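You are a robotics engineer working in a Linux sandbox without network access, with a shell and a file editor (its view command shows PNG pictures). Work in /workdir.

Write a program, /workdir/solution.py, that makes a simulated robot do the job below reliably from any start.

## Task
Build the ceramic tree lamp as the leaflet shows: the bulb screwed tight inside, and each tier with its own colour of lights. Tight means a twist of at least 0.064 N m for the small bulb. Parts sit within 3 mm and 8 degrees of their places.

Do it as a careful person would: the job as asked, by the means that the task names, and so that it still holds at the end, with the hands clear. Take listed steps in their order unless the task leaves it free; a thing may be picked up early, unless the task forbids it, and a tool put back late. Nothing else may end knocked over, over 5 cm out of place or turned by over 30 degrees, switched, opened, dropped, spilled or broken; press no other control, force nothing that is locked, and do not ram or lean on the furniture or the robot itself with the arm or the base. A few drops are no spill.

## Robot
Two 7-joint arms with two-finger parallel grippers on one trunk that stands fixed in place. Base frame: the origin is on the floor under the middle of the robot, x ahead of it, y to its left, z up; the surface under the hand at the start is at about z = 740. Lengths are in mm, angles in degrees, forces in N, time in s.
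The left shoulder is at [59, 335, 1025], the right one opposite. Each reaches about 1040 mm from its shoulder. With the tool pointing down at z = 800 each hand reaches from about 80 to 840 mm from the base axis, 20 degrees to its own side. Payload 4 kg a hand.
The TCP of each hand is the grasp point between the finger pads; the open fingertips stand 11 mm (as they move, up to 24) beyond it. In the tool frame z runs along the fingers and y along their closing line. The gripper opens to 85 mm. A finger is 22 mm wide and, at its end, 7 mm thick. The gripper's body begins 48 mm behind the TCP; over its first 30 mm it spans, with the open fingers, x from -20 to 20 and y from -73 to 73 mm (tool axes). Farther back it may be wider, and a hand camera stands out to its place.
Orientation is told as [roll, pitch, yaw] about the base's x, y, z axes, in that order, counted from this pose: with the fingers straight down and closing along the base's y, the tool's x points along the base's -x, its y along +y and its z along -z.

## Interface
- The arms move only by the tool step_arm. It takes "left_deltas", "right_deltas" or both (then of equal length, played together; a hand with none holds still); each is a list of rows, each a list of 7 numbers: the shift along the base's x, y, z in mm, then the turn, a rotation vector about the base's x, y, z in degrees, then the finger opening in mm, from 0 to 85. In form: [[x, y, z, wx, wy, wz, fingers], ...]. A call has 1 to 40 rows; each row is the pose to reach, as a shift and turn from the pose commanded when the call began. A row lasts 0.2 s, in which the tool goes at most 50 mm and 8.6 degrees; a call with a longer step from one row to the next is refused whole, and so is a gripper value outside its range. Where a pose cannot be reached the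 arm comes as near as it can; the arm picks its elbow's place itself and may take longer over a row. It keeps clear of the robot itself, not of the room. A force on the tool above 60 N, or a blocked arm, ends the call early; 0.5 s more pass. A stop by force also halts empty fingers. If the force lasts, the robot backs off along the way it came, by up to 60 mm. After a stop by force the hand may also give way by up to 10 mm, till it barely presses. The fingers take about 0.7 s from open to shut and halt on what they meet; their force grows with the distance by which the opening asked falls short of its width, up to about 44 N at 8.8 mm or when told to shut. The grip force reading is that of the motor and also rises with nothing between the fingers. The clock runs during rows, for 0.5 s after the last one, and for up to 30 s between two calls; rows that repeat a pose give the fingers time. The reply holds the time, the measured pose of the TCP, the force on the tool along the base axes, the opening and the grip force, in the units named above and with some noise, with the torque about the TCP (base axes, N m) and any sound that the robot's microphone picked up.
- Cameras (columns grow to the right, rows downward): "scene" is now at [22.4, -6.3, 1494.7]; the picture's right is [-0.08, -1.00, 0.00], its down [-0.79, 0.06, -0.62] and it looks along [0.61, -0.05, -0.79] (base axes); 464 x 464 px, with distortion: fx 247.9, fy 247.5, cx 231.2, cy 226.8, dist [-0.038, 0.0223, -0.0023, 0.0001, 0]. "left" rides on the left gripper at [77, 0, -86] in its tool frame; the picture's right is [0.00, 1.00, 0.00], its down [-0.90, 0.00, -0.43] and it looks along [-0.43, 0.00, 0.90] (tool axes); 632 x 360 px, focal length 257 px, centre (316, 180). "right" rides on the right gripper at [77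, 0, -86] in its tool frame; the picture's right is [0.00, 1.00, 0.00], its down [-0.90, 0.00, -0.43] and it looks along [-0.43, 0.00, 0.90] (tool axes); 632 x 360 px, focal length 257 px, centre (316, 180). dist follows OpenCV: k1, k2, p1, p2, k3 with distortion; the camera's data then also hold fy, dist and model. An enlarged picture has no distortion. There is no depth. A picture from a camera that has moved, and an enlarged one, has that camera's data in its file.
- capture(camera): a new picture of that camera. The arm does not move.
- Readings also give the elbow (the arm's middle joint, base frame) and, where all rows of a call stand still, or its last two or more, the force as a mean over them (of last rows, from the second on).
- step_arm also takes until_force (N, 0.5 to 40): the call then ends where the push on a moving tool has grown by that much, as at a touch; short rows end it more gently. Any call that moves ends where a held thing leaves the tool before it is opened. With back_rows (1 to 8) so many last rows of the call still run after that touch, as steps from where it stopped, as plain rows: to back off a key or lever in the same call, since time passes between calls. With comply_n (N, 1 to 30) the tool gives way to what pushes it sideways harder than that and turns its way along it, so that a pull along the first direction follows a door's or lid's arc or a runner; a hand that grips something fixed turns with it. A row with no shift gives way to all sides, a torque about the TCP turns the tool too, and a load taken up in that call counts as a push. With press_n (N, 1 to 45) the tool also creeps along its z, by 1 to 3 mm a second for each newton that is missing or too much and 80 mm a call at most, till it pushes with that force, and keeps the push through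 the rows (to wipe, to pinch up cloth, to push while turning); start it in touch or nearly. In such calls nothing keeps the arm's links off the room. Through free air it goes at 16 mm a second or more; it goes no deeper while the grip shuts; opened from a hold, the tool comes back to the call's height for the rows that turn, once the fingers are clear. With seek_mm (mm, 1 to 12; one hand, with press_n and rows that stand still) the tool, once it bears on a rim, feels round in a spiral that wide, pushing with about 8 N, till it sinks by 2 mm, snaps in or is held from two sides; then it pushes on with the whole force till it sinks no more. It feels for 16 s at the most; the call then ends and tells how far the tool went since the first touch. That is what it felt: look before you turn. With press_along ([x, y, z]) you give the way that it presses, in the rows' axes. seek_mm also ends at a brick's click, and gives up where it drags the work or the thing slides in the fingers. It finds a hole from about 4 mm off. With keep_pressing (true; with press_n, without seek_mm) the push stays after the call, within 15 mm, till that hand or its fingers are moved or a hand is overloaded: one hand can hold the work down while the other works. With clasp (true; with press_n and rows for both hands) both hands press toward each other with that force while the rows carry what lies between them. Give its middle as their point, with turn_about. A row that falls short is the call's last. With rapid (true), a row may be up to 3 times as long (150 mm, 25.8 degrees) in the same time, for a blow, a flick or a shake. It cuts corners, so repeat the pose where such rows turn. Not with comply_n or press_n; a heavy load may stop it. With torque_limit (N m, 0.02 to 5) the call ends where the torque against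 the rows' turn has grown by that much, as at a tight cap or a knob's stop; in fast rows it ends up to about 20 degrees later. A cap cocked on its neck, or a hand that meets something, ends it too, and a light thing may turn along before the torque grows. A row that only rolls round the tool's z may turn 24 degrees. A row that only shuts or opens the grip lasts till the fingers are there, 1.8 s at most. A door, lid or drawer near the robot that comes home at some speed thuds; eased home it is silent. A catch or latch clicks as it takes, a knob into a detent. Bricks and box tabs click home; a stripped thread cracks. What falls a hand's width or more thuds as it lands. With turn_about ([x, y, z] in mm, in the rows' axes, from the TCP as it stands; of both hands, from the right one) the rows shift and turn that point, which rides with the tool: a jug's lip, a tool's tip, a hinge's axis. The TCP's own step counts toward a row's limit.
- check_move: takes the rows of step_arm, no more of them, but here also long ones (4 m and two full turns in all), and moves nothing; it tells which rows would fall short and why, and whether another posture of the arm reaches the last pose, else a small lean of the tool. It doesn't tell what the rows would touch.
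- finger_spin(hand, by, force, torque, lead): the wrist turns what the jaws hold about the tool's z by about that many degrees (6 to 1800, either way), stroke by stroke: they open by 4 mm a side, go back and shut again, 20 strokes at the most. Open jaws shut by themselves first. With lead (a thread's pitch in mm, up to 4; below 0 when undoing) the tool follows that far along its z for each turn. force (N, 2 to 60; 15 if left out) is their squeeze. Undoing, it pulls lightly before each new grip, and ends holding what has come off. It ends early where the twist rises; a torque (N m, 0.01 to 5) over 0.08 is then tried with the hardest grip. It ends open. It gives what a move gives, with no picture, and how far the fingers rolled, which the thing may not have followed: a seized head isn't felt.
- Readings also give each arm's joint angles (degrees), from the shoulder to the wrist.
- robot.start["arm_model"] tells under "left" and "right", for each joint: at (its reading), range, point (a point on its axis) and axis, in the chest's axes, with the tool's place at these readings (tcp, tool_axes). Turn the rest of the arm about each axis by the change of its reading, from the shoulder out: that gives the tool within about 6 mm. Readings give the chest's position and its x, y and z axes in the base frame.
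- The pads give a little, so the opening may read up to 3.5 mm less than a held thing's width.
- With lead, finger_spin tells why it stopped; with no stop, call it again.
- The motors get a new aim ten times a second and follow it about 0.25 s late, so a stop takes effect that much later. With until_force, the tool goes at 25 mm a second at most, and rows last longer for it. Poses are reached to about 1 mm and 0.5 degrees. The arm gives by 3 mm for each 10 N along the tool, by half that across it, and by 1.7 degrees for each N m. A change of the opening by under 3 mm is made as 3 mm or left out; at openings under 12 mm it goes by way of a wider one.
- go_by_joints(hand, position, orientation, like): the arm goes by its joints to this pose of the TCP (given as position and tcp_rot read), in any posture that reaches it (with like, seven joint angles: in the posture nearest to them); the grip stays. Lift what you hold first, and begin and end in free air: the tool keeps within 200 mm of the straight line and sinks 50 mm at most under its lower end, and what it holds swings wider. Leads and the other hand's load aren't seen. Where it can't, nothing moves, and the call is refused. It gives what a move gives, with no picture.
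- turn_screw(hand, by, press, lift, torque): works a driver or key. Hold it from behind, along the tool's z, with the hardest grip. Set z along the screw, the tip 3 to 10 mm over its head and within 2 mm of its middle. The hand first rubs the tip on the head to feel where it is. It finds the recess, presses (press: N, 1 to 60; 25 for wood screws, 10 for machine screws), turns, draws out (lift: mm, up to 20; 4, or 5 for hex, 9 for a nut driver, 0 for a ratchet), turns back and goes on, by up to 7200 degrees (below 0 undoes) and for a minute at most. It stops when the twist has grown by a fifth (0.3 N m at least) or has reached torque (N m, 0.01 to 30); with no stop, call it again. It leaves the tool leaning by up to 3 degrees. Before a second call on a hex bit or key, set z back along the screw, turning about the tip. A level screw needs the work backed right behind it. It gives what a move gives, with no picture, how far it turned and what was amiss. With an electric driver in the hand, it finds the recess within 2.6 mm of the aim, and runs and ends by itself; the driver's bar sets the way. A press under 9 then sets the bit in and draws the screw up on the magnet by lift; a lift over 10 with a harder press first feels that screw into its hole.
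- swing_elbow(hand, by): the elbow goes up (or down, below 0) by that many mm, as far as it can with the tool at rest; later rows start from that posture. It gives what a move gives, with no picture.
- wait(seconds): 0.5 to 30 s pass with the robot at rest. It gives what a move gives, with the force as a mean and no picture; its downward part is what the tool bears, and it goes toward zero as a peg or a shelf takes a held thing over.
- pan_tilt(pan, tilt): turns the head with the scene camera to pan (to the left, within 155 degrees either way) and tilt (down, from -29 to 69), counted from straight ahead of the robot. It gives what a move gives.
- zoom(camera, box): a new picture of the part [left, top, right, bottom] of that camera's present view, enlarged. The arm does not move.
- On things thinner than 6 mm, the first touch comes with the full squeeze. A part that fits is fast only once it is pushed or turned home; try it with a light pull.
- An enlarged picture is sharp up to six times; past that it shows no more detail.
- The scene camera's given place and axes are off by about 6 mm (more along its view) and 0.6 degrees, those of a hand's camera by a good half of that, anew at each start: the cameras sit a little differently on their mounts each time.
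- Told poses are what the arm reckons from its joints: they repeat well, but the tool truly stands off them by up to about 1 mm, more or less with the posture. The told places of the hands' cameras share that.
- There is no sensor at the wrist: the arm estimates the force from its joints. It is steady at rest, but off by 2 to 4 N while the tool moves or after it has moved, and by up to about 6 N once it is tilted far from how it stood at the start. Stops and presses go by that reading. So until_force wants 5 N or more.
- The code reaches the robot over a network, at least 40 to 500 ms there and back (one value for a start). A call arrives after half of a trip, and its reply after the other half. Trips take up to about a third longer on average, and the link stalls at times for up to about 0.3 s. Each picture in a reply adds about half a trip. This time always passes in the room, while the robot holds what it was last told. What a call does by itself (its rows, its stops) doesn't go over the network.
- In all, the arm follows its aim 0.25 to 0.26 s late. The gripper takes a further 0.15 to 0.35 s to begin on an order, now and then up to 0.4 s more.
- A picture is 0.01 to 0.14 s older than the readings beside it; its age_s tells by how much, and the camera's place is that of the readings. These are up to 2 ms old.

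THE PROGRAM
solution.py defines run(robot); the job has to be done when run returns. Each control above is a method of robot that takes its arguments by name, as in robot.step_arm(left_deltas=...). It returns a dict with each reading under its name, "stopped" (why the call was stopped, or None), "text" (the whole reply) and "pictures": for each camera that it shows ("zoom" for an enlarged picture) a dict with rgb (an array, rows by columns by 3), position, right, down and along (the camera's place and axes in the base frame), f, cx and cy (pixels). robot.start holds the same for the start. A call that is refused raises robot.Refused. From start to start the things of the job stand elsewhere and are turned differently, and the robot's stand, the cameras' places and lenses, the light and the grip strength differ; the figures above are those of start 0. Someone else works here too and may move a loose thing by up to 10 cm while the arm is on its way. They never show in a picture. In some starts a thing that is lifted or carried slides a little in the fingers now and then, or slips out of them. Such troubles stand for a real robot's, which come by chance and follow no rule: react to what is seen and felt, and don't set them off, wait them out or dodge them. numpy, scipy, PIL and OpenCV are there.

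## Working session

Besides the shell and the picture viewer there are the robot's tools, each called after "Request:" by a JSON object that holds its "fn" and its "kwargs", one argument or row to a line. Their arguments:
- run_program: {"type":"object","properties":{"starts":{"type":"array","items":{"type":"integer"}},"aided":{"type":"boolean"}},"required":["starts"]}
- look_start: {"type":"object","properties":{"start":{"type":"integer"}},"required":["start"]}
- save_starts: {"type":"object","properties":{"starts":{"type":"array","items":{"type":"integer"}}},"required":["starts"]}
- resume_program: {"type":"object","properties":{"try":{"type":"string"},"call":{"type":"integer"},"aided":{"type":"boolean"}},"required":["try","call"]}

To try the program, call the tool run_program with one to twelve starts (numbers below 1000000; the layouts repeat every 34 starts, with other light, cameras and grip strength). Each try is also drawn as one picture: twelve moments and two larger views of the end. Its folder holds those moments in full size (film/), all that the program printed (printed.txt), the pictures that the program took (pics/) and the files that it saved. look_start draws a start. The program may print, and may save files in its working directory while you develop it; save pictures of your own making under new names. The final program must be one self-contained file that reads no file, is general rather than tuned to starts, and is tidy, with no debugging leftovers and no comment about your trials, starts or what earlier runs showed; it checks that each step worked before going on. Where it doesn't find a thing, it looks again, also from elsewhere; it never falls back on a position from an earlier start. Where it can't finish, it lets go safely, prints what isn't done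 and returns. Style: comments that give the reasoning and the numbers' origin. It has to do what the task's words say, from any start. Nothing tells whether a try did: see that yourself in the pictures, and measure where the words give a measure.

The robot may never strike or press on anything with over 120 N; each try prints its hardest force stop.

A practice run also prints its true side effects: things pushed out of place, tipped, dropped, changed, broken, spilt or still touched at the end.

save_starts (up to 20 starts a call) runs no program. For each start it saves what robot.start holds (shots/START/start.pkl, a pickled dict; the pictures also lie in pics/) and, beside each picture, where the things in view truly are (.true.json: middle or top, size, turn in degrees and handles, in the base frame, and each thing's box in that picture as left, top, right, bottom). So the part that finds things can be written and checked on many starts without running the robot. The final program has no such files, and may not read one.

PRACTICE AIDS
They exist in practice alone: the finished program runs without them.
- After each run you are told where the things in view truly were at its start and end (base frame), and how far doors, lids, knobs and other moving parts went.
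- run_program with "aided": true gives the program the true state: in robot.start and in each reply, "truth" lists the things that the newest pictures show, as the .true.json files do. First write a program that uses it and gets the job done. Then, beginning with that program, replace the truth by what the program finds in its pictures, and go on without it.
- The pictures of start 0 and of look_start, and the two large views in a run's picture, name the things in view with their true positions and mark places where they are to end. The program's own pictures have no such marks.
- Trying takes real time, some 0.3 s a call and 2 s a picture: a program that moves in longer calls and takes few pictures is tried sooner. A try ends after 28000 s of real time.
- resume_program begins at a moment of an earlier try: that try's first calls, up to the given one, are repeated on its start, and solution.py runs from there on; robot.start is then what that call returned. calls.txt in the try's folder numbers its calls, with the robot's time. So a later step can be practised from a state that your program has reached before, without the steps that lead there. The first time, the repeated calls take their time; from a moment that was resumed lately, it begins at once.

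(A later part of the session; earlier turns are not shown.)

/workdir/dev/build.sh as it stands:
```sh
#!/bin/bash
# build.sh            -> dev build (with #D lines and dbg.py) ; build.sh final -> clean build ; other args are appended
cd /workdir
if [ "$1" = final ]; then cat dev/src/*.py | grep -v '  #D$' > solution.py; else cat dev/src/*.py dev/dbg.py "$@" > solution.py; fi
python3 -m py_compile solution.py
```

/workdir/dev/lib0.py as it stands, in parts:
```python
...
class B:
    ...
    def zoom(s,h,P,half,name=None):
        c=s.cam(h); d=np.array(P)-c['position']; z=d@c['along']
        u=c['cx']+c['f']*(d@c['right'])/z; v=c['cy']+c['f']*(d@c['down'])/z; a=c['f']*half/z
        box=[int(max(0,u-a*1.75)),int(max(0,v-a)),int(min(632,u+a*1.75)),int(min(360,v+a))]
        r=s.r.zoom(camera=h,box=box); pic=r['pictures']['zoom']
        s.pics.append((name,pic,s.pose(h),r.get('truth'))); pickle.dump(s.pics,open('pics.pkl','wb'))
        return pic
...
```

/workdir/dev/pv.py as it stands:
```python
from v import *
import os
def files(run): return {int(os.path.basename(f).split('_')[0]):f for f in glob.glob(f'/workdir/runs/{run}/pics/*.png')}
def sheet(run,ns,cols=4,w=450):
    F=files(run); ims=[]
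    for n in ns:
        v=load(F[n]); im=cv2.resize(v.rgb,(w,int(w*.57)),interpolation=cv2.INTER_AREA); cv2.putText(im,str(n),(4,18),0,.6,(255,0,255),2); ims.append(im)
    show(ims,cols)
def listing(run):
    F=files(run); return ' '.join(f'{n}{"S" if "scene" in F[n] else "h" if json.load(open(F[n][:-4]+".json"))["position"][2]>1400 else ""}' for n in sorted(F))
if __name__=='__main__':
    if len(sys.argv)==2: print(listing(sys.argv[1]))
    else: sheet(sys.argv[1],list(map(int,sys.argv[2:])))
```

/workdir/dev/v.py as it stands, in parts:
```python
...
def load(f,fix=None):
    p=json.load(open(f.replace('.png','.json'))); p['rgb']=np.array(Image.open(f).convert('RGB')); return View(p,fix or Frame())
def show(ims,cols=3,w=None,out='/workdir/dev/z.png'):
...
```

```bash
cd /workdir; cat dev/src/f_room.py dev/src/c_arm.py
```

```text
# ---------------------------------------------------------------- keeping clear

SPARE = np.array([0] * 6 + [4] * 2 + [6] * 6)       # kept round the hand's boxes; only the fingertips are known exactly


def lowest(pose, opening, load=None):
    """The height of the lowest point of the hand with its load."""
    hand = ((hand_boxes(round(opening)) * pose.R[2]).min(1).sum(1) + pose.p[2] - SPARE).min()
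    return min(hand, (pose * load.pose)(np.vstack(load.shape.pieces))[:, 2].min()) if load else hand


def clearance(pose, opening, points, enough, load=None):
    """The least gap between the hand, with its load, and the points or the table; `enough` at the most."""
    boxes = hand_boxes(round(opening))
    gaps = [enough, lowest(pose, opening, load) - TABLE]
    x, y, z = local = pose.R.T @ points.T - (pose.p @ pose.R)[:, None]
    for group in (slice(0, 6), slice(6, 9), slice(9, None)):            # small groups have few points near them
        low, high = boxes[group, 0].min(0) - enough - 6, boxes[group, 1].max(0) + enough + 6
        near = local[:, (z > low[2]) & (z < high[2]) & (x > low[0]) & (x < high[0]) & (abs(y) < high[1])].T[:, None]
        if len(near):
            outside = np.maximum(np.maximum(boxes[group, 0] - near, near - boxes[group, 1]), 0)
            gaps.append((np.sqrt((outside ** 2).sum(2).min(0)) - SPARE[group]).min())
    if load:
        held = pose * load.pose
        x, y, z = held.R.T @ points.T - (held.p @ held.R)[:, None]
        beside, beyond = np.sqrt(x * x + y * y) - load.shape.radius, np.maximum(-z, z - load.shape.height)
        gaps.append(math.sqrt((np.maximum(beside, 0) ** 2 + np.maximum(beyond, 0) ** 2).min()))
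    return min(gaps)


def forearm_gap(arm, pose, points):
    """The gap between the forearm, 55 in radius with its joints, and the points."""
    wrist = pose.p - HAND_LENGTH * pose.R[:, 2]
    forearm = arm.elbow_for(wrist) - wrist
    near = points[points[:, 2] > min(wrist[2], wrist[2] + forearm[2]) - 80] - wrist
    along = np.clip(near @ forearm / (forearm @ forearm), 0, 1)
    return np.linalg.norm(near - along[:, None] * forearm, axis=1).min(initial=200) - 55


def is_free(arm, pose, points, gap, slack=0.0):
    """Whether the arm reaches the pose and keeps this gap there, with its fingers and load as they are."""
    return (arm.slack(pose) >= slack and clearance(pose, arm.grip, points, gap, arm.load) >= gap
            and forearm_gap(arm, pose, points) >= 10)


def detour(arm, firsts, lasts, level, free):
    """The stops of a winding way from one of the first poses to one of the last, or None.  From both ends, a tree
    of branches grows towards random poses above that level, and towards the other tree, till the two meet."""
    def grow(tree, target):
        branch = min(tree, key=lambda branch: norm(branch[-1].p - target.p) + 100 * norm(branch[-1].R - target.R))
        tree.append(branch + list(itertools.takewhile(free, arm.between(branch[-1], target, 3)))[-1:])
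        return tree[-1][-1]

    trees, random = [[[pose] for pose in poses] for poses in (firsts, lasts)], np.random.default_rng(0)
    for tree, other in (trees, trees[::-1]) * 300 if firsts and lasts else ():
        near = tree[random.integers(len(tree))][-1]
        place = np.maximum(random.normal(near.p, 70), (-math.inf, -math.inf, level))
        end = grow(tree, tool_pose(place, *random.normal(attitude(near), (40, 12, 0))))
        if grow(other, end) is end:
            stops, needed = trees[0][-1] + trees[1][-1][-2::-1], [0]
            while (i := needed[-1]) < len(stops) - 1:
                needed.append(next(j for j in range(len(stops) - 1, i, -1)
                                   if j == i + 1 or all(map(free, arm.between(stops[i], stops[j], 3)))))
            return [stops[i] for i in needed]
    return None


def route(arm, goal, points):
    """A free way to the goal: up, across and down.  It is as low and straight as can be, so that a
    thing that slips out has not far to fall; else it bends, passes things more closely, or winds."""
    start = arm.aim
    slack = min(-2, arm.slack(start), arm.slack(goal)) - 3

    def at_level(pose, z):
        return pose.shifted(UP * max(0, z - pose.p[2]))

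    def is_open(a, b, gap):
        if norm((a.p - b.p)[:2]) + norm(a.R - b.R) < 1e-6:      # straight up or down, as tight as the end is
            gap = clearance(min(a, b, key=lambda pose: pose.p[2]), arm.grip, points, gap + 2, arm.load) - 2
        return all(is_free(arm, pose, points, gap, slack) for pose in arm.between(a, b, 3))

    def legs(stops):
        return [(a, b) for a, b in itertools.pairwise([start, *stops, goal]) if norm(a.p - b.p) + norm(a.R - b.R) > 1e-6]

    def winding(gap):
        free = functools.partial(is_free, arm, points=points, gap=gap, slack=slack)
        above = [[pose for pose in (at_level(end, max(safe, end.p[2]) + rise) for rise in range(0, 120, 8))
                  if free(pose) and is_open(end, pose, gap)] for end in (start, goal)]
        return detour(arm, *above, safe, free)

    # A loose part, 60 high at the most, may have been moved into the way unseen.
    safe = max(pose.p[2] + TABLE + 66 - lowest(pose, arm.grip, arm.load) for pose in (start, goal))
    level = max(min(start.p[2], goal.p[2]), safe)
    direct = arm.between(start, goal)
    turn, lean, _ = attitude(direct[(len(direct) - 1) // 2])
    middle = (start.p + goal.p) / 2
    bends = [(0, None)] + [(0.6 * abs(far), tool_pose(middle - far * heading(arm.outward(middle)), turn, np.clip(lean, -10, 25)))
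                           for far in (70, -70, 150, -150, 240)]
    ways = [(rise + cost + 30 * (12 - gap), level + rise, bend, gap)
            for rise in range(0, 360, 16) for cost, bend in bends for gap in (12, 7)]
    for _, z, bend, gap in sorted(ways, key=lambda way: way[0]):
        stops = [at_level(pose, z) for pose in (start, bend, goal) if pose]
        if all(is_free(arm, stop, points, gap, slack) for stop in stops) and all(is_open(*leg, gap) for leg in legs(stops)):
            break
    else:
        stops = winding(12) or winding(7)
        say('  detour', stops and [np.r_[s.p, attitude(s)] for s in stops])  #D
        if stops is None:
            raise NoWay(f'the {arm.side} arm has no free way')
    return [pose for a, b in legs(stops) for pose in (*arm.between(a, b), b)][:-1]

# ---------------------------------------------------------------- the arms

UPPER_ARM, FOREARM, HAND_LENGTH = 420.8, 314.4, 309.3       # from robot.start["arm_model"]
# The hand camera in the tool frame, as the task gives it (columns: right, down, along).
CAMERA = Frame([77, 0, -86], np.array([[0, 1, 0], [-0.9028, 0, -0.43], [-0.43, 0, 0.9028]]).T)
PICTURE = (632, 360)
STANDOFF = 45.0                     # the hand looks at a part from this far back along its fingers


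def fingertips(opening):
    """How far the fingertips stand beyond the TCP: 11 when open, 24 when shut (57 mm links)."""
    return math.sqrt(57.2 ** 2 - (opening / 2 - 5.4) ** 2) - 32.5


@functools.cache
def hand_boxes(opening):
    """The hand as boxes in the tool frame, (low corner, high corner) each: from the task's figures and
    from pictures by the other hand.  The first six are the fingers' ends; the pads have round corners."""
    w, tip = opening / 2, fingertips(opening)
    finger = [(-11, 11, w, w + 7.5, tip - 37.5, tip - 2.5), (-8, 8, w, w + 7.5, tip - 6, tip),
              (-7.5, 7.5, w, w + 14, tip - 45, tip - 6), (-20, 20, w, w + 36, -48, tip - 39)]
    boxes = [box for x0, x1, y0, y1, z0, z1 in finger for box in ((x0, x1, y0, y1, z0, z1), (x0, x1, -y1, -y0, z0, z1))]
    boxes += [(-20, 20, -min(73, w + 42), min(73, w + 42), -100, -48),      # body
              (-46, 46, -46, 46, -355, -85),                                # wrist
              (65, 97, -15, 15, -116, -76), (30, 70, -15, 15, -130, -95),   # camera and its bracket
              (35, 85, -47, 47, -200, -126), (-52, -30, -25, 25, -127, -83)]
    return np.array(boxes, float).reshape(-1, 3, 2).transpose(0, 2, 1)


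def box_corners(boxes):
    return np.array([block(*box.T.ravel()) for box in boxes])


class Link:
    """The robot, with its newest readings."""

    def __init__(self, robot):
        self.robot = robot
        self.readings = dict(robot.start)

    def call(self, control, **arguments):
        try:
            reply = getattr(self.robot, control)(**arguments)
        except self.robot.Refused as refusal:
            raise Trouble(f'{control} was refused: {refusal}') from refusal
        self.readings.update(reply)
        return reply


class Arm:
    def __init__(self, link, side):
        self.link, self.side = link, side
        self.sign = 1 if side == 'left' else -1
        self.shoulder = np.array([59.0, 335.0 * self.sign, 1025.0])
        self.sag = np.zeros(3)              # told place less true place; see calibrate()
        self.aim = self.pose                # rows count from the commanded pose
        self.grip = 85.0
        self.focal = link.robot.start['pictures'][side]['f']
        self.fix = Frame()                  # true camera in the told one; see calibrate()
        self.white = None                   # the camera's colour cast, known once it is calibrated
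        self.load = None                    # the thing in the fingers, with its pose in the tool frame
        self.lift_axes = np.eye(3)          # ahead, left and up, in the tool frame, when that was lifted
        self.lost = None                    # one that has slipped out, where it was last held

    def read(self, name):
        return np.array(self.link.readings[f'{self.side}_{name}'], float)

    @property
    def pose(self):
        turn = Rotation.from_euler('xyz', self.read('tcp_rot'), degrees=True).as_matrix()
        return Frame(self.read('position') - self.sag, turn @ np.diag([-1.0, 1.0, -1.0]))

    @property
    def opening(self):
        return float(self.read('grip_width'))

    @property
    def held(self):
        return Thing(self.load.kind, self.pose * self.load.pose)

    def outward(self, p):
        return bearing(np.asarray(p)[:2] - self.shoulder[:2])

    def elbow_for(self, wrist):
        """The elbow's highest place for this place of the wrist."""
        far, way = norm(wrist - self.shoulder), unit(wrist - self.shoulder)
        along = (UPPER_ARM ** 2 - FOREARM ** 2 + far ** 2) / (2 * far)
        height = math.sqrt(max(UPPER_ARM ** 2 - along ** 2, 1.0))
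        return self.shoulder + along * way + height * unit(UP - way[2] * way)

    def slack(self, pose):
        """How far the pose is, elbow up, from the nearest limit of the arm, in degrees or
        their like; below 0 it is not to be used.  The bounds keep 10 to 20 degrees off the
        joints' ends, and off the straight wrist and the plumb upper arm, where two joints would spin.
        The robot itself stops the wrist some 150 from the other shoulder."""
        wrist = pose.p - HAND_LENGTH * pose.R[:, 2]
        far = norm(wrist - self.shoulder)
        stretch = min(728 - far, (far - 275) / 2, (norm((wrist - self.shoulder)[:2]) - 150) / 2,
                      (norm(wrist - self.shoulder * (1, -1, 1)) - 200) / 2)
        if stretch < 0:
            return stretch
        elbow, out = self.elbow_for(wrist), self.outward(wrist)
        forearm, elbow_axis = unit(wrist - elbow), heading(out + 90)
        wrist_axis = unit(np.cross(forearm, pose.R[:, 2]))
        bend = angle_between(forearm, pose.R[:, 2])
        return min(stretch, 107 - bend, bend - 12, (105 - angle_between(elbow_axis, wrist_axis)) / 2,
                   155 - angle_between(wrist_axis, -pose.R[:, 1]), 2 * (82 - angle_between(elbow - self.shoulder, heading(out))))

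    def between(self, a, b, fineness=1):
        """Poses from a to b, a row (or a part of one) apart.  The camera never swings through the side that
        faces the shoulder, where the last joint has its ends."""
        ends = []
        for pose in (a, b):
            turn, lean, roll = attitude(pose)
            out = self.outward(pose.p - HAND_LENGTH * pose.R[:, 2])
            ends.append(np.r_[pose.p, out + wrap(turn - out), lean, roll])
        step = ends[1] - ends[0]
        count = max(1, math.ceil(fineness * max(norm(step[:3]) / 36, norm(step[3:]) / 7)))
        rows = [ends[0] + step * i / count for i in range(1, count)]
        return [tool_pose(r[:3], *r[3:]) for r in rows] + [b]

    def rows(self, poses):
        return [[*map(float, pose.p - self.aim.p),
                 *map(float, Rotation.from_matrix(pose.R @ self.aim.R.T).as_rotvec(degrees=True)),
                 float(self.grip)] for pose in poses]

    def step(self, poses, **options):
        """One call of step_arm.  Returns why it was stopped, or None."""
        reply = self.link.call('step_arm', **{self.side + '_deltas': self.rows(poses)}, **options)
        pose = self.pose
        on_aim = norm(pose.p - poses[-1].p) < 2.5 or 'out of reach' not in reply['text']
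        self.aim = poses[-1] if on_aim and not reply['stopped'] and 'press_n' not in options else pose
        return reply['stopped'] or (None if on_aim else 'out of reach')

    def follow(self, poses):
        """Runs through the poses in free air, in calls that turn by less than 140 degrees."""
        for first in range(0, len(poses), 18):
            stopped = self.step(poses[first:first + 18])
            if stopped:
                self.rest()
                self.check_grip()
                raise Trouble(f'the {self.side} arm stopped: {stopped}')

    def go(self, pose):
        self.follow(self.between(self.aim, pose))

    def line(self, pose, row):
        """Poses on the straight way to a near pose, `row` mm apart."""
        turn = Rotation.from_matrix(pose.R @ self.aim.R.T).as_rotvec(degrees=True)
        count = min(40, max(1, math.ceil(max(norm(pose.p - self.aim.p) / row, norm(turn) / 5))))
        return [Frame(self.aim.p + (pose.p - self.aim.p) * i / count, turned(turn * i / count) @ self.aim.R)
                for i in range(1, count + 1)]

    def fingers(self, opening):
        self.grip = opening
        self.step([self.aim])

    def check_grip(self):
        if self.load and self.opening < 3.5:        # the thinnest place on any part is 5
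            self.lost, self.load = self.held, None
            raise Trouble(f'the {self.lost} has slipped out')

    def back_off(self):
        self.follow(self.line(self.aim.shifted(-STANDOFF * self.aim.R[:, 2]), 8))

    def rest(self, seconds=0.5):
        self.link.call('wait', seconds=seconds)

    def raise_elbow(self):
        """The arm lets its elbow drift; a low one would sweep the table."""
        pose = self.pose
        sunk = self.elbow_for(pose.p - HAND_LENGTH * pose.R[:, 2])[2] - self.read('elbow')[2]
        if sunk > 60:
            self.link.call('swing_elbow', hand=self.side, by=float(sunk - 15))

    def straighten(self):
        """In free air: undoes a drift of the first and third joint against each other, which would end at their stops."""
        angles = self.read('joint angles')
        if angles[1] < 0 or abs(angles[2]) > 45:
            with contextlib.suppress(Trouble):
                self.link.call('go_by_joints', hand=self.side, position=self.read('position').tolist(),
                               orientation=self.read('tcp_rot').tolist(),
                               like=[-self.sign * self.outward(self.aim.p), 20, 0, 100, 0, 80, 0])
                self.aim = self.pose
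            say('straighten', self.side, angles, self.read('joint angles'))  #D

    def is_tangled(self):
        """Whether a joint is near its end.  A straight elbow only means a long reach."""
        low, high = np.array(self.link.robot.start['arm_model'][self.side]['range']).T
        angles = self.read('joint angles')
        return bool(np.delete(np.minimum(angles - low, high - angles), 3).min() < 5)

    def unwind(self, level):
        """Rises to that level and turns the last joint to the middle of its range."""
        self.step(self.line(self.aim.shifted(UP * max(0, level - self.aim.p[2])), 30))
        turn = -self.sign * self.read('joint angles')[6]
        self.follow([self.aim * Frame(R=about('z', part)) for part in np.linspace(0, turn, 25)[1:]])

    def camera(self, pose=None):
        return (pose or self.pose) * CAMERA * self.fix

    def pose_to_see(self, target, distance, turn, lean):
        """The pose that has the target 15 degrees above the picture's middle, clear of the fingers."""
        R = tool_pose((0, 0, 0), turn, lean).R
        return Frame(target - R @ CAMERA(distance * unit(np.array([0, -0.27, 1.0]))), R)

    def look(self, points=None):
        """A picture, enlarged to these points as far as it stays sharp; without points, the whole view."""
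        box = [0, 0, *PICTURE]
        if points is not None:
            seen = self.camera().inverse()(points)
            uv = self.focal * seen[:, :2] / np.maximum(seen[:, 2:], 1) + np.array(PICTURE) / 2
            low, high = np.clip(uv.min(0), 0, PICTURE), np.clip(uv.max(0), 0, PICTURE)
            half = np.array(PICTURE) / 2 * min(1.0, max(1 / 6, *((high - low) / PICTURE)))
            middle = np.clip((low + high) / 2, half, PICTURE - half)
            box = [int(round(v)) for v in (*(middle - half), *(middle + half))]
        picture = self.link.call('zoom', camera=self.side, box=box)['pictures']['zoom']
        view = View(dict(picture, position=picture['position'] - self.sag), self.fix, 1.0 if self.white is None else self.white)
        fingers = box_corners(hand_boxes(round(self.opening))[:8])
        view.paint(view.hidden, self.pose(fingers), 1, wider=0.012 * view.f)
        return view
```

```bash
cd /workdir/dev; python3 pv.py 047_start466 | tr ' ' '\n' | awk '$1+0>480 && $1+0<600' | tr '\n' ' '; echo; sed -n '505,560p' ../runs/047_start466/calls.txt | tr '\n' ';'; cat ../runs/047_start466/printed.txt | cut -c1-200 | head -30; ./build.sh; head -c 300 ../solution.py
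```

```text
481 485 493 496 497 502 507 515 518 519 524 528 536 541 542 547 551 559 562 566S 567h 568h 569h 570h 571h 572h 573h 574h 575h 579 582 583 588 592 
505 992.6 s zoom;506 994.0 s step_arm;507 997.1 s step_arm;508 998.1 s wait;509 998.2 s zoom;510 999.9 s step_arm;511 1001.0 s step_arm;512 1003.8 s step_arm;513 1005.4 s step_arm;514 1006.6 s step_arm;515 1008.5 s step_arm;516 1009.6 s wait;517 1009.7 s zoom;518 1014.4 s step_arm;519 1015.4 s wait;520 1015.5 s zoom;521 1020.1 s step_arm;522 1023.5 s step_arm;523 1026.9 s go_by_joints;524 1027.0 s capture;525 1027.2 s zoom;526 1027.3 s zoom;527 1027.4 s zoom;528 1027.5 s zoom;529 1027.7 s zoom;530 1027.8 s zoom;531 1027.9 s zoom;532 1028.0 s zoom;533 1028.2 s zoom;534 1033.0 s step_arm;535 1033.9 s step_arm;536 1035.0 s wait;537 1035.1 s zoom;538 1038.7 s step_arm;539 1039.8 s wait;540 1039.9 s zoom;541 1040.0 s zoom;542 1040.8 s step_arm;543 1043.2 s step_arm;544 1044.6 s step_arm;545 1045.7 s wait;546 1045.8 s zoom;547 1047.4 s step_arm;548 1050.8 s step_arm;549 1051.9 s wait;550 1052.0 s zoom;551 1052.8 s step_arm;552 1054.0 s step_arm;553 1057.0 s step_arm;554 1057.8 s step_arm;555 1058.6 s step_arm;556 1060.8 s step_arm;557 1061.6 s step_arm;558 1062.6 s step_arm;559 1066.8 s step_arm;560 1068.0 s step_arm;Trying again: the bulb is not where it was.
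Trying again: something has been moved near the tip.
Trying again: a light is missing from the lamp.
Trying again: the fingers did not close on the blue light.
Trying again: the blue light does not go home.
Trying again: the right arm has no free way.
Trying again: the blue light does not go home.
Trying again: the right arm has no free way.
Trying again: the blue light does not go home.
Trying again: the blue light does not go home.
Trying again: the blue light does not go home.
Given up: the right arm has no free way.  Not on the lamp: blue light.
"""Builds the ceramic tree lamp.  Lengths are in mm, angles in degrees, forces in N."""
import collections
import contextlib
import functools
import itertools
import math

import cv2
import numpy as np
from scipy.optimize import least_squares
from scipy.spatial import ConvexHull, KDTree
from scipy.s
```

Request:
{"fn": "run_program", "kwargs": {
  "starts": [466,490]
}}

```text
start 466: the program ran to its end; ended at 1106 s after 600 calls; force stops 0; side effects: none; picture: runs/048_start466/film.png
truly, at the start (base frame, mm): lamp base middle [654.0, -152.0, 763.0], turned -135.0 degrees; large tree tier middle [812.0, -26.0, 770.0], turned -125.0 degrees; red twist light middle [395.0, -105.0, 758.0], turned -12.0 degrees; red twist light middle [543.0, -181.0, 758.0], turned -77.0 degrees; red twist light middle [581.0, 69.0, 758.0], turned 49.0 degrees; red twist light middle [722.0, 194.0, 758.0], turned 95.0 degrees; medium tree tier middle [563.0, -318.0, 769.0], turned -113.0 degrees; yellow twist light middle [583.0, 10.0, 765.0], turned -135.0 degrees; yellow twist light middle [777.0, -198.0, 758.0], turned 5.0 degrees; yellow twist light middle [426.0, -338.0, 758.0], turned 30.0 degrees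; yellow twist light middle [644.0, 10.0, 765.0], turned -135.0 degrees; small tree tier middle [363.0, -233.0, 768.0], turned -17.0 degrees; blue twist light middle [694.0, 160.0, 758.0], turned -35.0 degrees; blue twist light middle [633.0, 140.0, 758.0], turned -115.0 degrees; blue twist light middle [492.0, -26.0, 758.0], turned 144.0 degrees; blue twist light middle [446.0, -71.0, 758.0], turned -133.0 degrees
truly, at the end (base frame, mm): lamp base middle [654.0, -151.0, 763.0], turned -137.0 degrees; large tree tier middle [654.0, -152.0, 804.0], turned -137.0 degrees; red twist light middle [702.0, -203.0, 801.0], turned -44.0 degrees; red twist light middle [705.0, -104.0, 801.0], turned -47.0 degrees; red twist light middle [606.0, -101.0, 801.0], turned 50.0 degrees; red twist light middle [603.0, -200.0, 801.0], turned 30.0 degrees; medium tree tier middle [654.0, -152.0, 851.0], turned -136.0 degrees; yellow twist light middle [653.0, -204.0, 849.0], turned -71.0 degrees; yellow twist light middle [655.0, -100.0, 849.0], turned 76.0 degrees; yellow twist light middle [706.0, -153.0, 849.0], turned -163.0 degrees; small tree tier middle [654.0, -152.0, 896.0], turned -46.0 degrees; blue twist light middle [680.0, -127.0, 895.0], turned -11.0 degrees; blue twist light middle [629.0, -126.0, 895.0], turned 154.0 degrees; blue twist light middle [628.0, -176.0, 895.0], turned 177.0 degrees; blue twist light middle [679.0, -177.0, 895.0], turned -131.0 degrees; tree tip middle [654.0, -151.0, 933.0], turned -47.0 degrees

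start 490: the program ran to its end; ended at 1038 s after 606 calls; force stops 0; side effects: none; picture: runs/048_start490/film.png
truly, at the start (base frame, mm): lamp base middle [667.0, -80.0, 763.0], turned -133.0 degrees; large tree tier middle [812.0, 34.0, 770.0], turned -132.0 degrees; red twist light middle [421.0, -3.0, 758.0], turned 26.0 degrees; red twist light middle [672.0, 216.0, 758.0], turned -176.0 degrees; red twist light middle [464.0, 37.0, 758.0], turned -62.0 degrees; red twist light middle [643.0, -222.0, 758.0], turned 60.0 degrees; medium tree tier middle [548.0, -180.0, 769.0], turned -129.0 degrees; yellow twist light middle [862.0, 141.0, 758.0], turned -65.0 degrees; yellow twist light middle [372.0, -128.0, 758.0], turned 39.0 degrees; yellow twist light middle [521.0, 88.0, 758.0], turned 26.0 degrees; yellow twist light middle [559.0, 127.0, 758.0], turned -91.0 degrees; small tree tier middle [403.0, -270.0, 768.0], turned 14.0 degrees; blue twist light middle [374.0, -66.0, 758.0], turned -119.0 degrees; blue twist light middle [348.0, -166.0, 758.0], turned 158.0 degrees; blue twist light middle [595.0, -302.0, 758.0], turned 33.0 degrees; blue twist light middle [492.0, -71.0, 765.0], turned -135.0 degrees
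truly, at the end (base frame, mm): lamp base middle [667.0, -80.0, 763.0], turned -148.0 degrees; large tree tier middle [666.0, -80.0, 804.0], turned -148.0 degrees; red twist light middle [630.0, -21.0, 801.0], turned 26.0 degrees; red twist light middle [607.0, -117.0, 801.0], turned 34.0 degrees; red twist light middle [703.0, -139.0, 801.0], turned -2.0 degrees; red twist light middle [726.0, -43.0, 801.0], turned 75.0 degrees; medium tree tier middle [666.0, -80.0, 851.0], turned -148.0 degrees; yellow twist light middle [678.0, -30.0, 849.0], turned -139.0 degrees; yellow twist light middle [654.0, -130.0, 849.0], turned 116.0 degrees; yellow twist light middle [717.0, -92.0, 849.0], turned -106.0 degrees; small tree tier middle [666.0, -80.0, 896.0], turned 32.0 degrees; blue twist light middle [685.0, -110.0, 895.0], turned -42.0 degrees; blue twist light middle [636.0, -98.0, 895.0], turned -135.0 degrees; tree tip middle [667.0, -80.0, 933.0], turned 122.0 degrees; star middle [667.0, -80.0, 970.0], turned -149.0 degrees; small bulb middle [667.0, -80.0, 800.0], turned -73.0 degrees
```

```bash
cd /workdir/dev; python3 - <<'E'
from pv import *
F=files('047_start466')
for n in sorted(F):
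    if 470<n<600:
        j=json.load(open(F[n][:-4]+'.json'))
        if j['position'][2]<1400: print(n, np.round(j['position']), np.round(j['along'],2), {k:j[k] for k in j if k in('time','age_s','camera')})
E
python3 pv.py 047_start466 507 515 518 519 524 528 536 541 542 547 551 559; grep -c . ../runs/048_start466/log.txt; grep -n -i "trouble\|Trying" ../runs/048_start466/log.txt ../runs/048_start490/log.txt | head
```

```text
471 [ 657. -154. 1059.] [-0.2   0.23 -0.95] {'age_s': 0.048}
475 [ 501. -125.  911.] [-0.31  0.3  -0.9 ] {'age_s': 0.036}
476 [ 501. -125.  911.] [-0.31  0.3  -0.9 ] {'age_s': 0.016}
481 [ 501. -125.  866.] [-0.31  0.3  -0.9 ] {'age_s': 0.033}
485 [ 732. -234. 1028.] [-0.31  0.3  -0.9 ] {'age_s': 0.022}
493 [ 732. -235. 1047.] [-0.31  0.31 -0.9 ] {'age_s': 0.023}
496 [672. 180. 920.] [-0.21 -0.22 -0.95] {'age_s': 0.016}
497 [672. 180. 920.] [-0.21 -0.22 -0.95] {'age_s': 0.018}
502 [677. 184. 876.] [-0.21 -0.22 -0.95] {'age_s': 0.047}
507 [ 671. -132. 1038.] [-0.21 -0.22 -0.95] {'age_s': 0.047}
515 [ 667. -137. 1058.] [-0.21 -0.22 -0.95] {'age_s': 0.022}
518 [589. -72. 922.] [-0.37 -0.21 -0.9 ] {'age_s': 0.044}
519 [589. -72. 922.] [-0.37 -0.21 -0.9 ] {'age_s': 0.032}
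524 [589. -73. 878.] [-0.37 -0.21 -0.9 ] {'age_s': 0.019}
528 [ 736.  -74. 1033.] [-0.3  -0.31 -0.9 ] {'age_s': 0.027}
536 [ 738.  -71. 1052.] [-0.31 -0.32 -0.9 ] {'age_s': 0.019}
541 [563. 160. 868.] [ 0.76  0.   -0.65] {'age_s': 0.016}
542 [563. 160. 868.] [ 0.76  0.   -0.65] {'age_s': 0.028}
547 [582. 160. 827.] [ 0.76  0.   -0.65] {'age_s': 0.034}
551 [550. -46. 989.] [ 0.54 -0.54 -0.64] {'age_s': 0.018}
559 [ 538.  -33. 1006.] [ 0.54 -0.54 -0.64] {'age_s': 0.041}
562 [751. 117. 948.] [-0.02 -0.01 -1.  ] {'age_s': 0.034}
579 [ 654. -156. 1087.] [-0.12  0.28 -0.95] {'age_s': 0.028}
582 [781.  56. 948.] [-0.02 -0.01 -1.  ] {'age_s': 0.041}
583 [781.  56. 948.] [-0.02 -0.01 -1.  ] {'age_s': 0.028}
588 [798.  64. 907.] [-0.03 -0.01 -1.  ] {'age_s': 0.027}
592 [ 683. -156. 1105.] [-0.03  0.   -1.  ] {'age_s': 0.045}
241
../runs/048_start466/log.txt:22:Trying again: the bulb is not where it was.
../runs/048_start466/log.txt:23:  175 TROUBLE ([527.2 10.0 807.9] 74.90)
../runs/048_start490/log.txt:136:Trying again: the yellow light is not where it was.
../runs/048_start490/log.txt:137:  680 TROUBLE ([836.4 133.1 817.9] 28.40)
../runs/048_start490/log.txt:145:Trying again: the yellow light is not where it was.
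../runs/048_start490/log.txt:146:  717 TROUBLE ([842.3 159.2 820.9] 28.40)
```

View /workdir/dev/z.png

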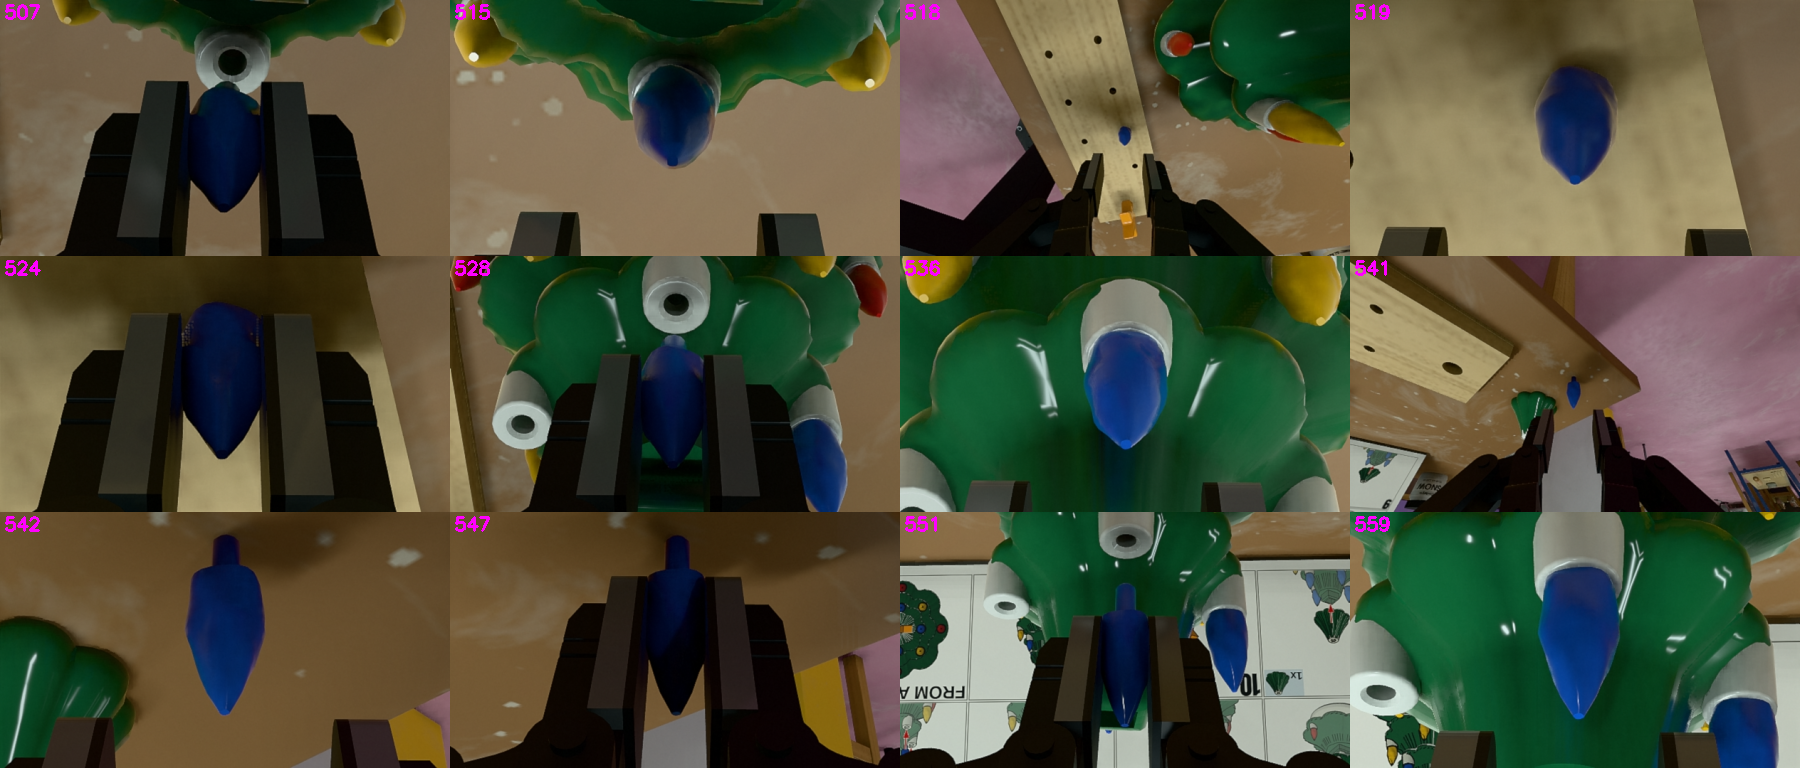

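```bash
cd /workdir/dev; grep -n "def on_the_rim" -A22 src/e_find.py; sed -n 1,60p v.py; python3 - <<'E'
from pv import *
F=files('047_start466')
ims=[load(F[n]).rgb for n in (507,515)]
F2=files('048_start466')
print(ims[0].shape)
show([cv2.resize(i,(900,513)) for i in ims],2)
E
grep -n "blue" ../runs/048_start466/log.txt | cut -c1-170
```

```text
291:def on_the_rim(view, thing):
292-    """A light or the star that has missed its hole stands a stem's length higher, but may look as if it were in.
293-    Returns that pose if the hole shows beside it or the outline, then 7 % larger, fits plainly better; else None."""
294-    sight = view.camera.p - thing.middle
295-    high = Thing(thing.kind, thing.pose.shifted(sight * STEM / sight[2]))
296-    (_, low_fit), (pose, fit) = (fit_by_edges(view, part, np.eye(3), NEARBY) for part in (thing, high))
297-    empty = find_hole(view, standing(thing.pose(STEM * UP)), TRAY_HOLE, 18) is not None
298-    return pose if fit > 0.5 and (empty or fit > low_fit + 0.08) else None
import sys,pickle,json,glob; sys.path.insert(0,'/workdir/dev')
from PIL import Image
for _f in sorted(glob.glob('/workdir/dev/src/*.py')): exec(compile(open(_f).read(),_f,'exec'))
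np.set_printoptions(precision=2,suppress=True,linewidth=200)
def load(f,fix=None):
    p=json.load(open(f.replace('.png','.json'))); p['rgb']=np.array(Image.open(f).convert('RGB')); return View(p,fix or Frame())
def show(ims,cols=3,w=None,out='/workdir/dev/z.png'):
    a=[]
    for x in ims:
        x=np.asarray(x)
        if x.dtype!=np.uint8: x=(np.clip(x,0,1)*255).astype(np.uint8) if x.max()<=1.5 else np.clip(x,0,255).astype(np.uint8)
        x=Image.fromarray(x).convert('RGB')
        a.append(x.resize((w,int(x.height*w/x.width)),Image.LANCZOS) if w else x)
    w=max(x.width for x in a); h=max(x.height for x in a); W=Image.new('RGB',(w*min(cols,len(a)),h*((len(a)+cols-1)//cols)))
    for i,x in enumerate(a): W.paste(x,((i%cols)*w,(i//cols)*h))
    W.save(out)
def overlay(v,pieces,im=None,col=(255,0,255)):
    im=v.rgb.copy() if im is None else im
    for pc in pieces: cv2.polylines(im,[cv2.convexHull((v.project(pc)*16).astype(np.int32))],True,col,1,cv2.LINE_AA,4)
    return im
def offline(view,white=None):
    B=Bench.__new__(Bench); B.loose=[];B.tree=[];B.arms=[]; B.centre=view.at_height(view.size/2,790); view.white=white_of(view.rgb) if white is None else white; B.take_in_fixtures(view); return B
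class FakeArm(Arm):
    def __init__(s,side):
        s.side=side; s.sign=1 if side=='left' else -1; s.shoulder=np.array([59.,335*s.sign,1025]); s.fix=Frame(); s.grip=40; s.load=None; s.white=1
def offline(view,white=None):
    B=Worker.__new__(Worker); B.loose=[];B.tree=[];B.arms=[FakeArm('left'),FakeArm('right')]; B.busy=None; B.centre=view.at_height(view.size/2,790); view.white=white_of(view.rgb) if white is None else white; B.take_in_fixtures(view); B.survey(view)
    B.table=ConvexHull(np.vstack([B.leaflet[:2],*B.tray.pieces,*(t.pose.p for t in B.loose)])[:,:2]).equations; return B
def dplan(p):
    if p is None: return 'NONE'
    pl=p.goal*(p.thing.pose.inverse()*p.grasp); a=attitude(p.grasp); b=attitude(pl); return f"{p.thing.kind[:3]}:{p.arm.side[0]}{p.cost:.1f} w{p.width:.0f}+{p.spread:.0f} t{wrap(a[0]-p.arm.outward(p.grasp.p)):.0f} l{a[1]:.0f} > t{wrap(b[0]-p.arm.outward(pl.p)):.0f} l{b[1]:.0f}"
def layout(s):
    d=pickle.load(open(f'/workdir/dev/lay{s}.pkl','rb')); B=Worker.__new__(Worker); B.tree=[]; B.arms=[FakeArm('left'),FakeArm('right')]; B.busy=None
    B.loose=[Thing(k,Frame(p,R)) for k,p,R in d['loose']]; B.tray=Thing('tray',Frame(*d['tray'])); B.leaflet,B.backdrop,B.table,B.centre=d['leaflet'],d['backdrop'],d['table'],d['centre']; return B
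def records(run):
    for d in pickle.load(open(f'/workdir/runs/{run}/data.pkl','rb')):
        v=View(d['view'],Frame(*d['fix']),d['white']); v.tag=d['tag']; v.hand=Frame(*d['hand']); v.opening=d['opening']
        v.load=d['load'] and Thing(d['load'][0],Frame(*d['load'][1:])); v.held=v.load and Thing(v.load.kind,v.hand*v.load.pose); v.tree=[Thing(k,Frame(p,R)) for k,p,R in d['tree']]
        v.paint(v.hidden,v.hand(box_corners(hand_boxes(round(v.opening))[:8])),1,wider=0.012*v.f)
        yield v
def crop(v,im,pts,size=(200,300)):
    uv=v.project(pts); m=(uv.min(0)+uv.max(0))/2; s=size[1]/np.ptp(uv[:,1])
    return cv2.warpAffine(im,np.array([[s,0,size[0]/2-s*m[0]],[0,s,size[1]/2-s*m[1]]]),size)
def unpack(t): return t and Thing(t[0],Frame(t[1],t[2]))
def recs(run,which=None):
    D=pickle.load(open(f'/workdir/runs/{run}/recs.pkl','rb'))
    for d in D['recs']:
        if which is not None and d['n'] not in which and d['tag'] not in which: continue
        v=View(dict(d['view'],rgb=np.array(Image.open(f"/workdir/runs/{run}/rec/{d['n']}.jpg"))),white=d['white']); v.camera=Frame(*d['camera'])
        v.n,v.tag,v.info,v.opening,v.side,v.run=d['n'],d['tag'],d['info'],d['opening'],d['side'],run
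        v.things=[unpack(t) for t in d['things']]; v.load=unpack(d['load'])
        B=Builder.__new__(Builder); B.arms=[FakeArm('left'),FakeArm('right')]; B.failures=[]; B.busy=None; B.hazard=np.zeros((0,3))
        B.tree,B.loose,B.tray=[unpack(t) for t in d['tree']],[unpack(t) for t in d['loose']],unpack(d['tray'])
        for k in ('leaflet','backdrop','table','centre','colours','switch'): setattr(B,k,D[k])
        v.B=B
        if d['hand']:
            v.hand=Frame(*d['hand']); v.paint(v.hidden,v.hand(box_corners(hand_boxes(round(v.opening))[:8])),1,wider=0.012*v.f)
            v.arm=B.busy=B.arms[d['side']=='right']; v.arm.aim=v.hand; v.arm.load=v.load; v.arm.grip=0 if v.load else v.opening; v.arm.fix=(v.hand*CAMERA).inverse()*v.camera
        yield v
def rec(*a): pass
(360, 632, 3)
5:   70 ready (red yellow blue) (bulb) 19
9:   80 make room blue light [522.3 -112.1 747.0] 88.76
10:   80 take blue light right 3.48 [314.9 0.0 -0.0] [493.5 -25.8 778.2] 12.40 8.00
14:  128 put blue light [522.3 -112.1 747.0] [314.8 0.1 0.1]
169:  865 == step blue after call 431
170:  865 take blue light right 1.30 [314.9 0.0 -0.0] [446.0 -71.4 778.2] 12.40 16.00
174:  880 put blue light [678.3 -178.4 877.2] [314.6 0.1 0.1]
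179:  898 == step blue after call 454
180:  898 take blue light right 1.78 [29.9 4.0 -0.0] [520.9 -112.9 788.6] 12.40 16.00
184:  915 put blue light [627.4 -177.1 877.2] [44.7 4.3 0.1]
189:  931 == step blue after call 477
190:  931 take blue light right 2.03 [44.9 8.0 -0.0] [630.0 139.6 778.0] 12.40 16.00
194:  945 put blue light [628.8 -126.2 877.2] [314.6 8.1 0.0]
199:  962 == step blue after call 500
201:  962 take blue light left 0.70 [344.9 0.0 -0.0] [693.6 159.7 778.2] 12.40 16.00
206:  988 put blue light [492.3 -81.1 747.0] [345.1 -0.2 0.0]
210: 1004 take blue light right 2.56 [30.2 0.0 -0.0] [492.1 -80.8 788.7] 12.40 16.00
215: 1028 put blue light [679.6 -127.5 877.2] [44.9 -0.1 0.2]
```

View /workdir/dev/z.png

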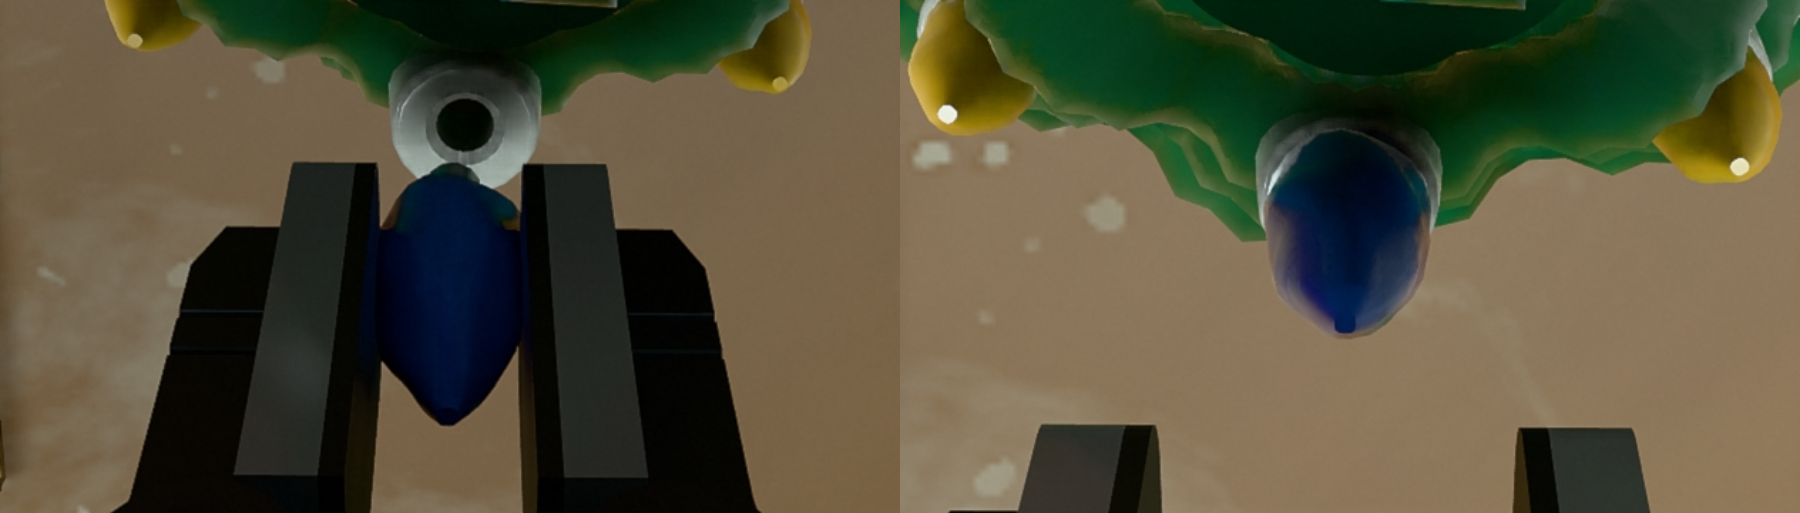

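```bash
cd /workdir; sed -n '470,524p' runs/047_start466/calls.txt | tr '\n' ';'; cat > solution.py <<'E'
def run(robot):
    s = robot.start
    print({k: s[k] for k in s if 'position' in k or 'rot' in k or k == 'time'})
    robot.zoom(camera='scene', box=[190, 150, 310, 270])
E
```

```text
470 943.1 s step_arm;471 944.3 s step_arm;472 946.1 s step_arm;473 947.2 s wait;474 947.2 s zoom;475 952.3 s step_arm;476 953.4 s wait;477 953.4 s zoom;478 953.9 s zoom;479 954.8 s step_arm;480 957.2 s step_arm;481 958.4 s step_arm;482 959.4 s wait;483 959.5 s zoom;484 960.9 s step_arm;485 964.5 s step_arm;486 965.5 s wait;487 965.6 s zoom;488 967.0 s step_arm;489 968.2 s step_arm;490 971.0 s step_arm;491 972.6 s step_arm;492 973.7 s step_arm;493 975.5 s step_arm;494 976.6 s wait;495 976.7 s zoom;496 983.7 s step_arm;497 985.3 s step_arm;498 986.4 s wait;499 986.5 s zoom;500 986.6 s zoom;501 987.6 s step_arm;502 990.0 s step_arm;503 991.4 s step_arm;504 992.5 s wait;505 992.6 s zoom;506 994.0 s step_arm;507 997.1 s step_arm;508 998.1 s wait;509 998.2 s zoom;510 999.9 s step_arm;511 1001.0 s step_arm;512 1003.8 s step_arm;513 1005.4 s step_arm;514 1006.6 s step_arm;515 1008.5 s step_arm;516 1009.6 s wait;517 1009.7 s zoom;518 1014.4 s step_arm;519 1015.4 s wait;520 1015.5 s zoom;521 1020.1 s step_arm;522 1023.5 s step_arm;523 1026.9 s go_by_joints;524 1027.0 s capture;
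```

Request:
{"fn": "resume_program", "kwargs": {
  "try": "047_start466",
  "call": 487
}}

```text
start 466: the program ran to its end; ended at 966 s after 1 calls; force stops 0; side effects: lamp blue is still touched; picture: runs/049_start466/film.png
truly, at the start (base frame, mm): lamp base middle [654.0, -152.0, 763.0], turned -135.0 degrees; large tree tier middle [812.0, -26.0, 770.0], turned -125.0 degrees; red twist light middle [395.0, -105.0, 758.0], turned -12.0 degrees; red twist light middle [543.0, -181.0, 758.0], turned -77.0 degrees; red twist light middle [581.0, 69.0, 758.0], turned 49.0 degrees; red twist light middle [722.0, 194.0, 758.0], turned 95.0 degrees; medium tree tier middle [563.0, -318.0, 769.0], turned -113.0 degrees; yellow twist light middle [583.0, 10.0, 765.0], turned -135.0 degrees; yellow twist light middle [777.0, -198.0, 758.0], turned 5.0 degrees; yellow twist light middle [426.0, -338.0, 758.0], turned 30.0 degrees; yellow twist light middle [644.0, 10.0, 765.0], turned -135.0 degrees; small tree tier middle [363.0, -233.0, 768.0], turned -17.0 degrees; blue twist light middle [694.0, 160.0, 758.0], turned -35.0 degrees; blue twist light middle [633.0, 140.0, 758.0], turned -115.0 degrees; blue twist light middle [492.0, -26.0, 758.0], turned 144.0 degrees; blue twist light middle [446.0, -71.0, 758.0], turned -133.0 degrees
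truly, at the end (base frame, mm): lamp base middle [654.0, -152.0, 763.0], turned -139.0 degrees; large tree tier middle [654.0, -153.0, 804.0], turned -139.0 degrees; red twist light middle [609.0, -100.0, 801.0], turned -45.0 degrees; red twist light middle [601.0, -198.0, 801.0], turned -103.0 degrees; red twist light middle [700.0, -206.0, 801.0], turned 52.0 degrees; red twist light middle [707.0, -107.0, 801.0], turned 94.0 degrees; medium tree tier middle [655.0, -153.0, 851.0], turned -139.0 degrees; yellow twist light middle [707.0, -156.0, 849.0], turned -164.0 degrees; yellow twist light middle [658.0, -101.0, 849.0], turned 96.0 degrees; yellow twist light middle [603.0, -150.0, 849.0], turned 28.0 degrees; yellow twist light middle [651.0, -204.0, 849.0], turned -76.0 degrees; small tree tier middle [655.0, -153.0, 896.0], turned -48.0 degrees; blue twist light middle [694.0, 160.0, 758.0], turned -35.0 degrees; blue twist light middle [628.0, -177.0, 895.0], turned -116.0 degrees; blue twist light middle [682.0, -129.0, 921.0], turned 159.0 degrees; blue twist light middle [679.0, -179.0, 895.0], turned -133.0 degrees
{'time': 965.6, 'left_position': [313.6, 511.8, 1010.0], 'left_tcp_rot': [0.2, -20.0, -144.9], 'right_position': [681.1, -128.4, 946.1], 'right_tcp_rot': [0.3, -0.2, -135.4], 'chest position': [0.0, 0.0, 1024.8]}
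```

Request:
{"fn": "resume_program", "kwargs": {
  "try": "047_start466",
  "call": 499
}}

```text
start 466: the program ran to its end; ended at 987 s after 1 calls; force stops 0; side effects: none; picture: runs/050_start466/film.png
truly, at the start (base frame, mm): lamp base middle [654.0, -152.0, 763.0], turned -135.0 degrees; large tree tier middle [812.0, -26.0, 770.0], turned -125.0 degrees; red twist light middle [395.0, -105.0, 758.0], turned -12.0 degrees; red twist light middle [543.0, -181.0, 758.0], turned -77.0 degrees; red twist light middle [581.0, 69.0, 758.0], turned 49.0 degrees; red twist light middle [722.0, 194.0, 758.0], turned 95.0 degrees; medium tree tier middle [563.0, -318.0, 769.0], turned -113.0 degrees; yellow twist light middle [583.0, 10.0, 765.0], turned -135.0 degrees; yellow twist light middle [777.0, -198.0, 758.0], turned 5.0 degrees; yellow twist light middle [426.0, -338.0, 758.0], turned 30.0 degrees; yellow twist light middle [644.0, 10.0, 765.0], turned -135.0 degrees; small tree tier middle [363.0, -233.0, 768.0], turned -17.0 degrees; blue twist light middle [694.0, 160.0, 758.0], turned -35.0 degrees; blue twist light middle [633.0, 140.0, 758.0], turned -115.0 degrees; blue twist light middle [492.0, -26.0, 758.0], turned 144.0 degrees; blue twist light middle [446.0, -71.0, 758.0], turned -133.0 degrees
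truly, at the end (base frame, mm): lamp base middle [654.0, -152.0, 763.0], turned -139.0 degrees; large tree tier middle [654.0, -153.0, 804.0], turned -139.0 degrees; red twist light middle [609.0, -100.0, 801.0], turned -45.0 degrees; red twist light middle [601.0, -198.0, 801.0], turned -103.0 degrees; medium tree tier middle [654.0, -153.0, 851.0], turned -139.0 degrees; blue twist light middle [694.0, 160.0, 758.0], turned -35.0 degrees; tree tip middle [743.0, 113.0, 761.0], turned -21.0 degrees; star middle [438.0, -165.0, 774.0], turned -135.0 degrees; drilled block middle [553.0, -51.0, 749.0], turned -135.0 degrees
{'time': 986.5, 'left_position': [313.7, 511.8, 1009.9], 'left_tcp_rot': [0.1, -20.0, -144.9], 'right_position': [668.0, 159.7, 819.6], 'right_tcp_rot': [0.4, -24.1, -0.2], 'chest position': [0.0, 0.0, 1024.8]}
```

```bash
cd /workdir; ls runs/050_start466/film runs/050_start466/pics; cd dev; python3 - <<'E'
from v import *
im=Image.open('../runs/050_start466/film.png'); print(im.size)
fs=sorted(glob.glob('../runs/050_start466/film/*'))
ims=[np.array(Image.open(f).convert('RGB')) for f in fs[-2:]]+[np.array(Image.open(f).convert('RGB')) for f in sorted(glob.glob('../runs/050_start466/pics/*zoom.png'))[-1:]]
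show(ims,3,600)
E
```

```text
runs/050_start466/film:
00_966s.png
01_966s.png
02_966s.png
03_966s.png
04_966s.png
05_966s.png
06_987s.png
07_987s.png
08_987s.png
09_987s.png
10_987s.png
11_987s.png

runs/050_start466/pics:
544_zoom.json
544_zoom.png
545_zoom.json
545_zoom.png
(1280, 1000)
```

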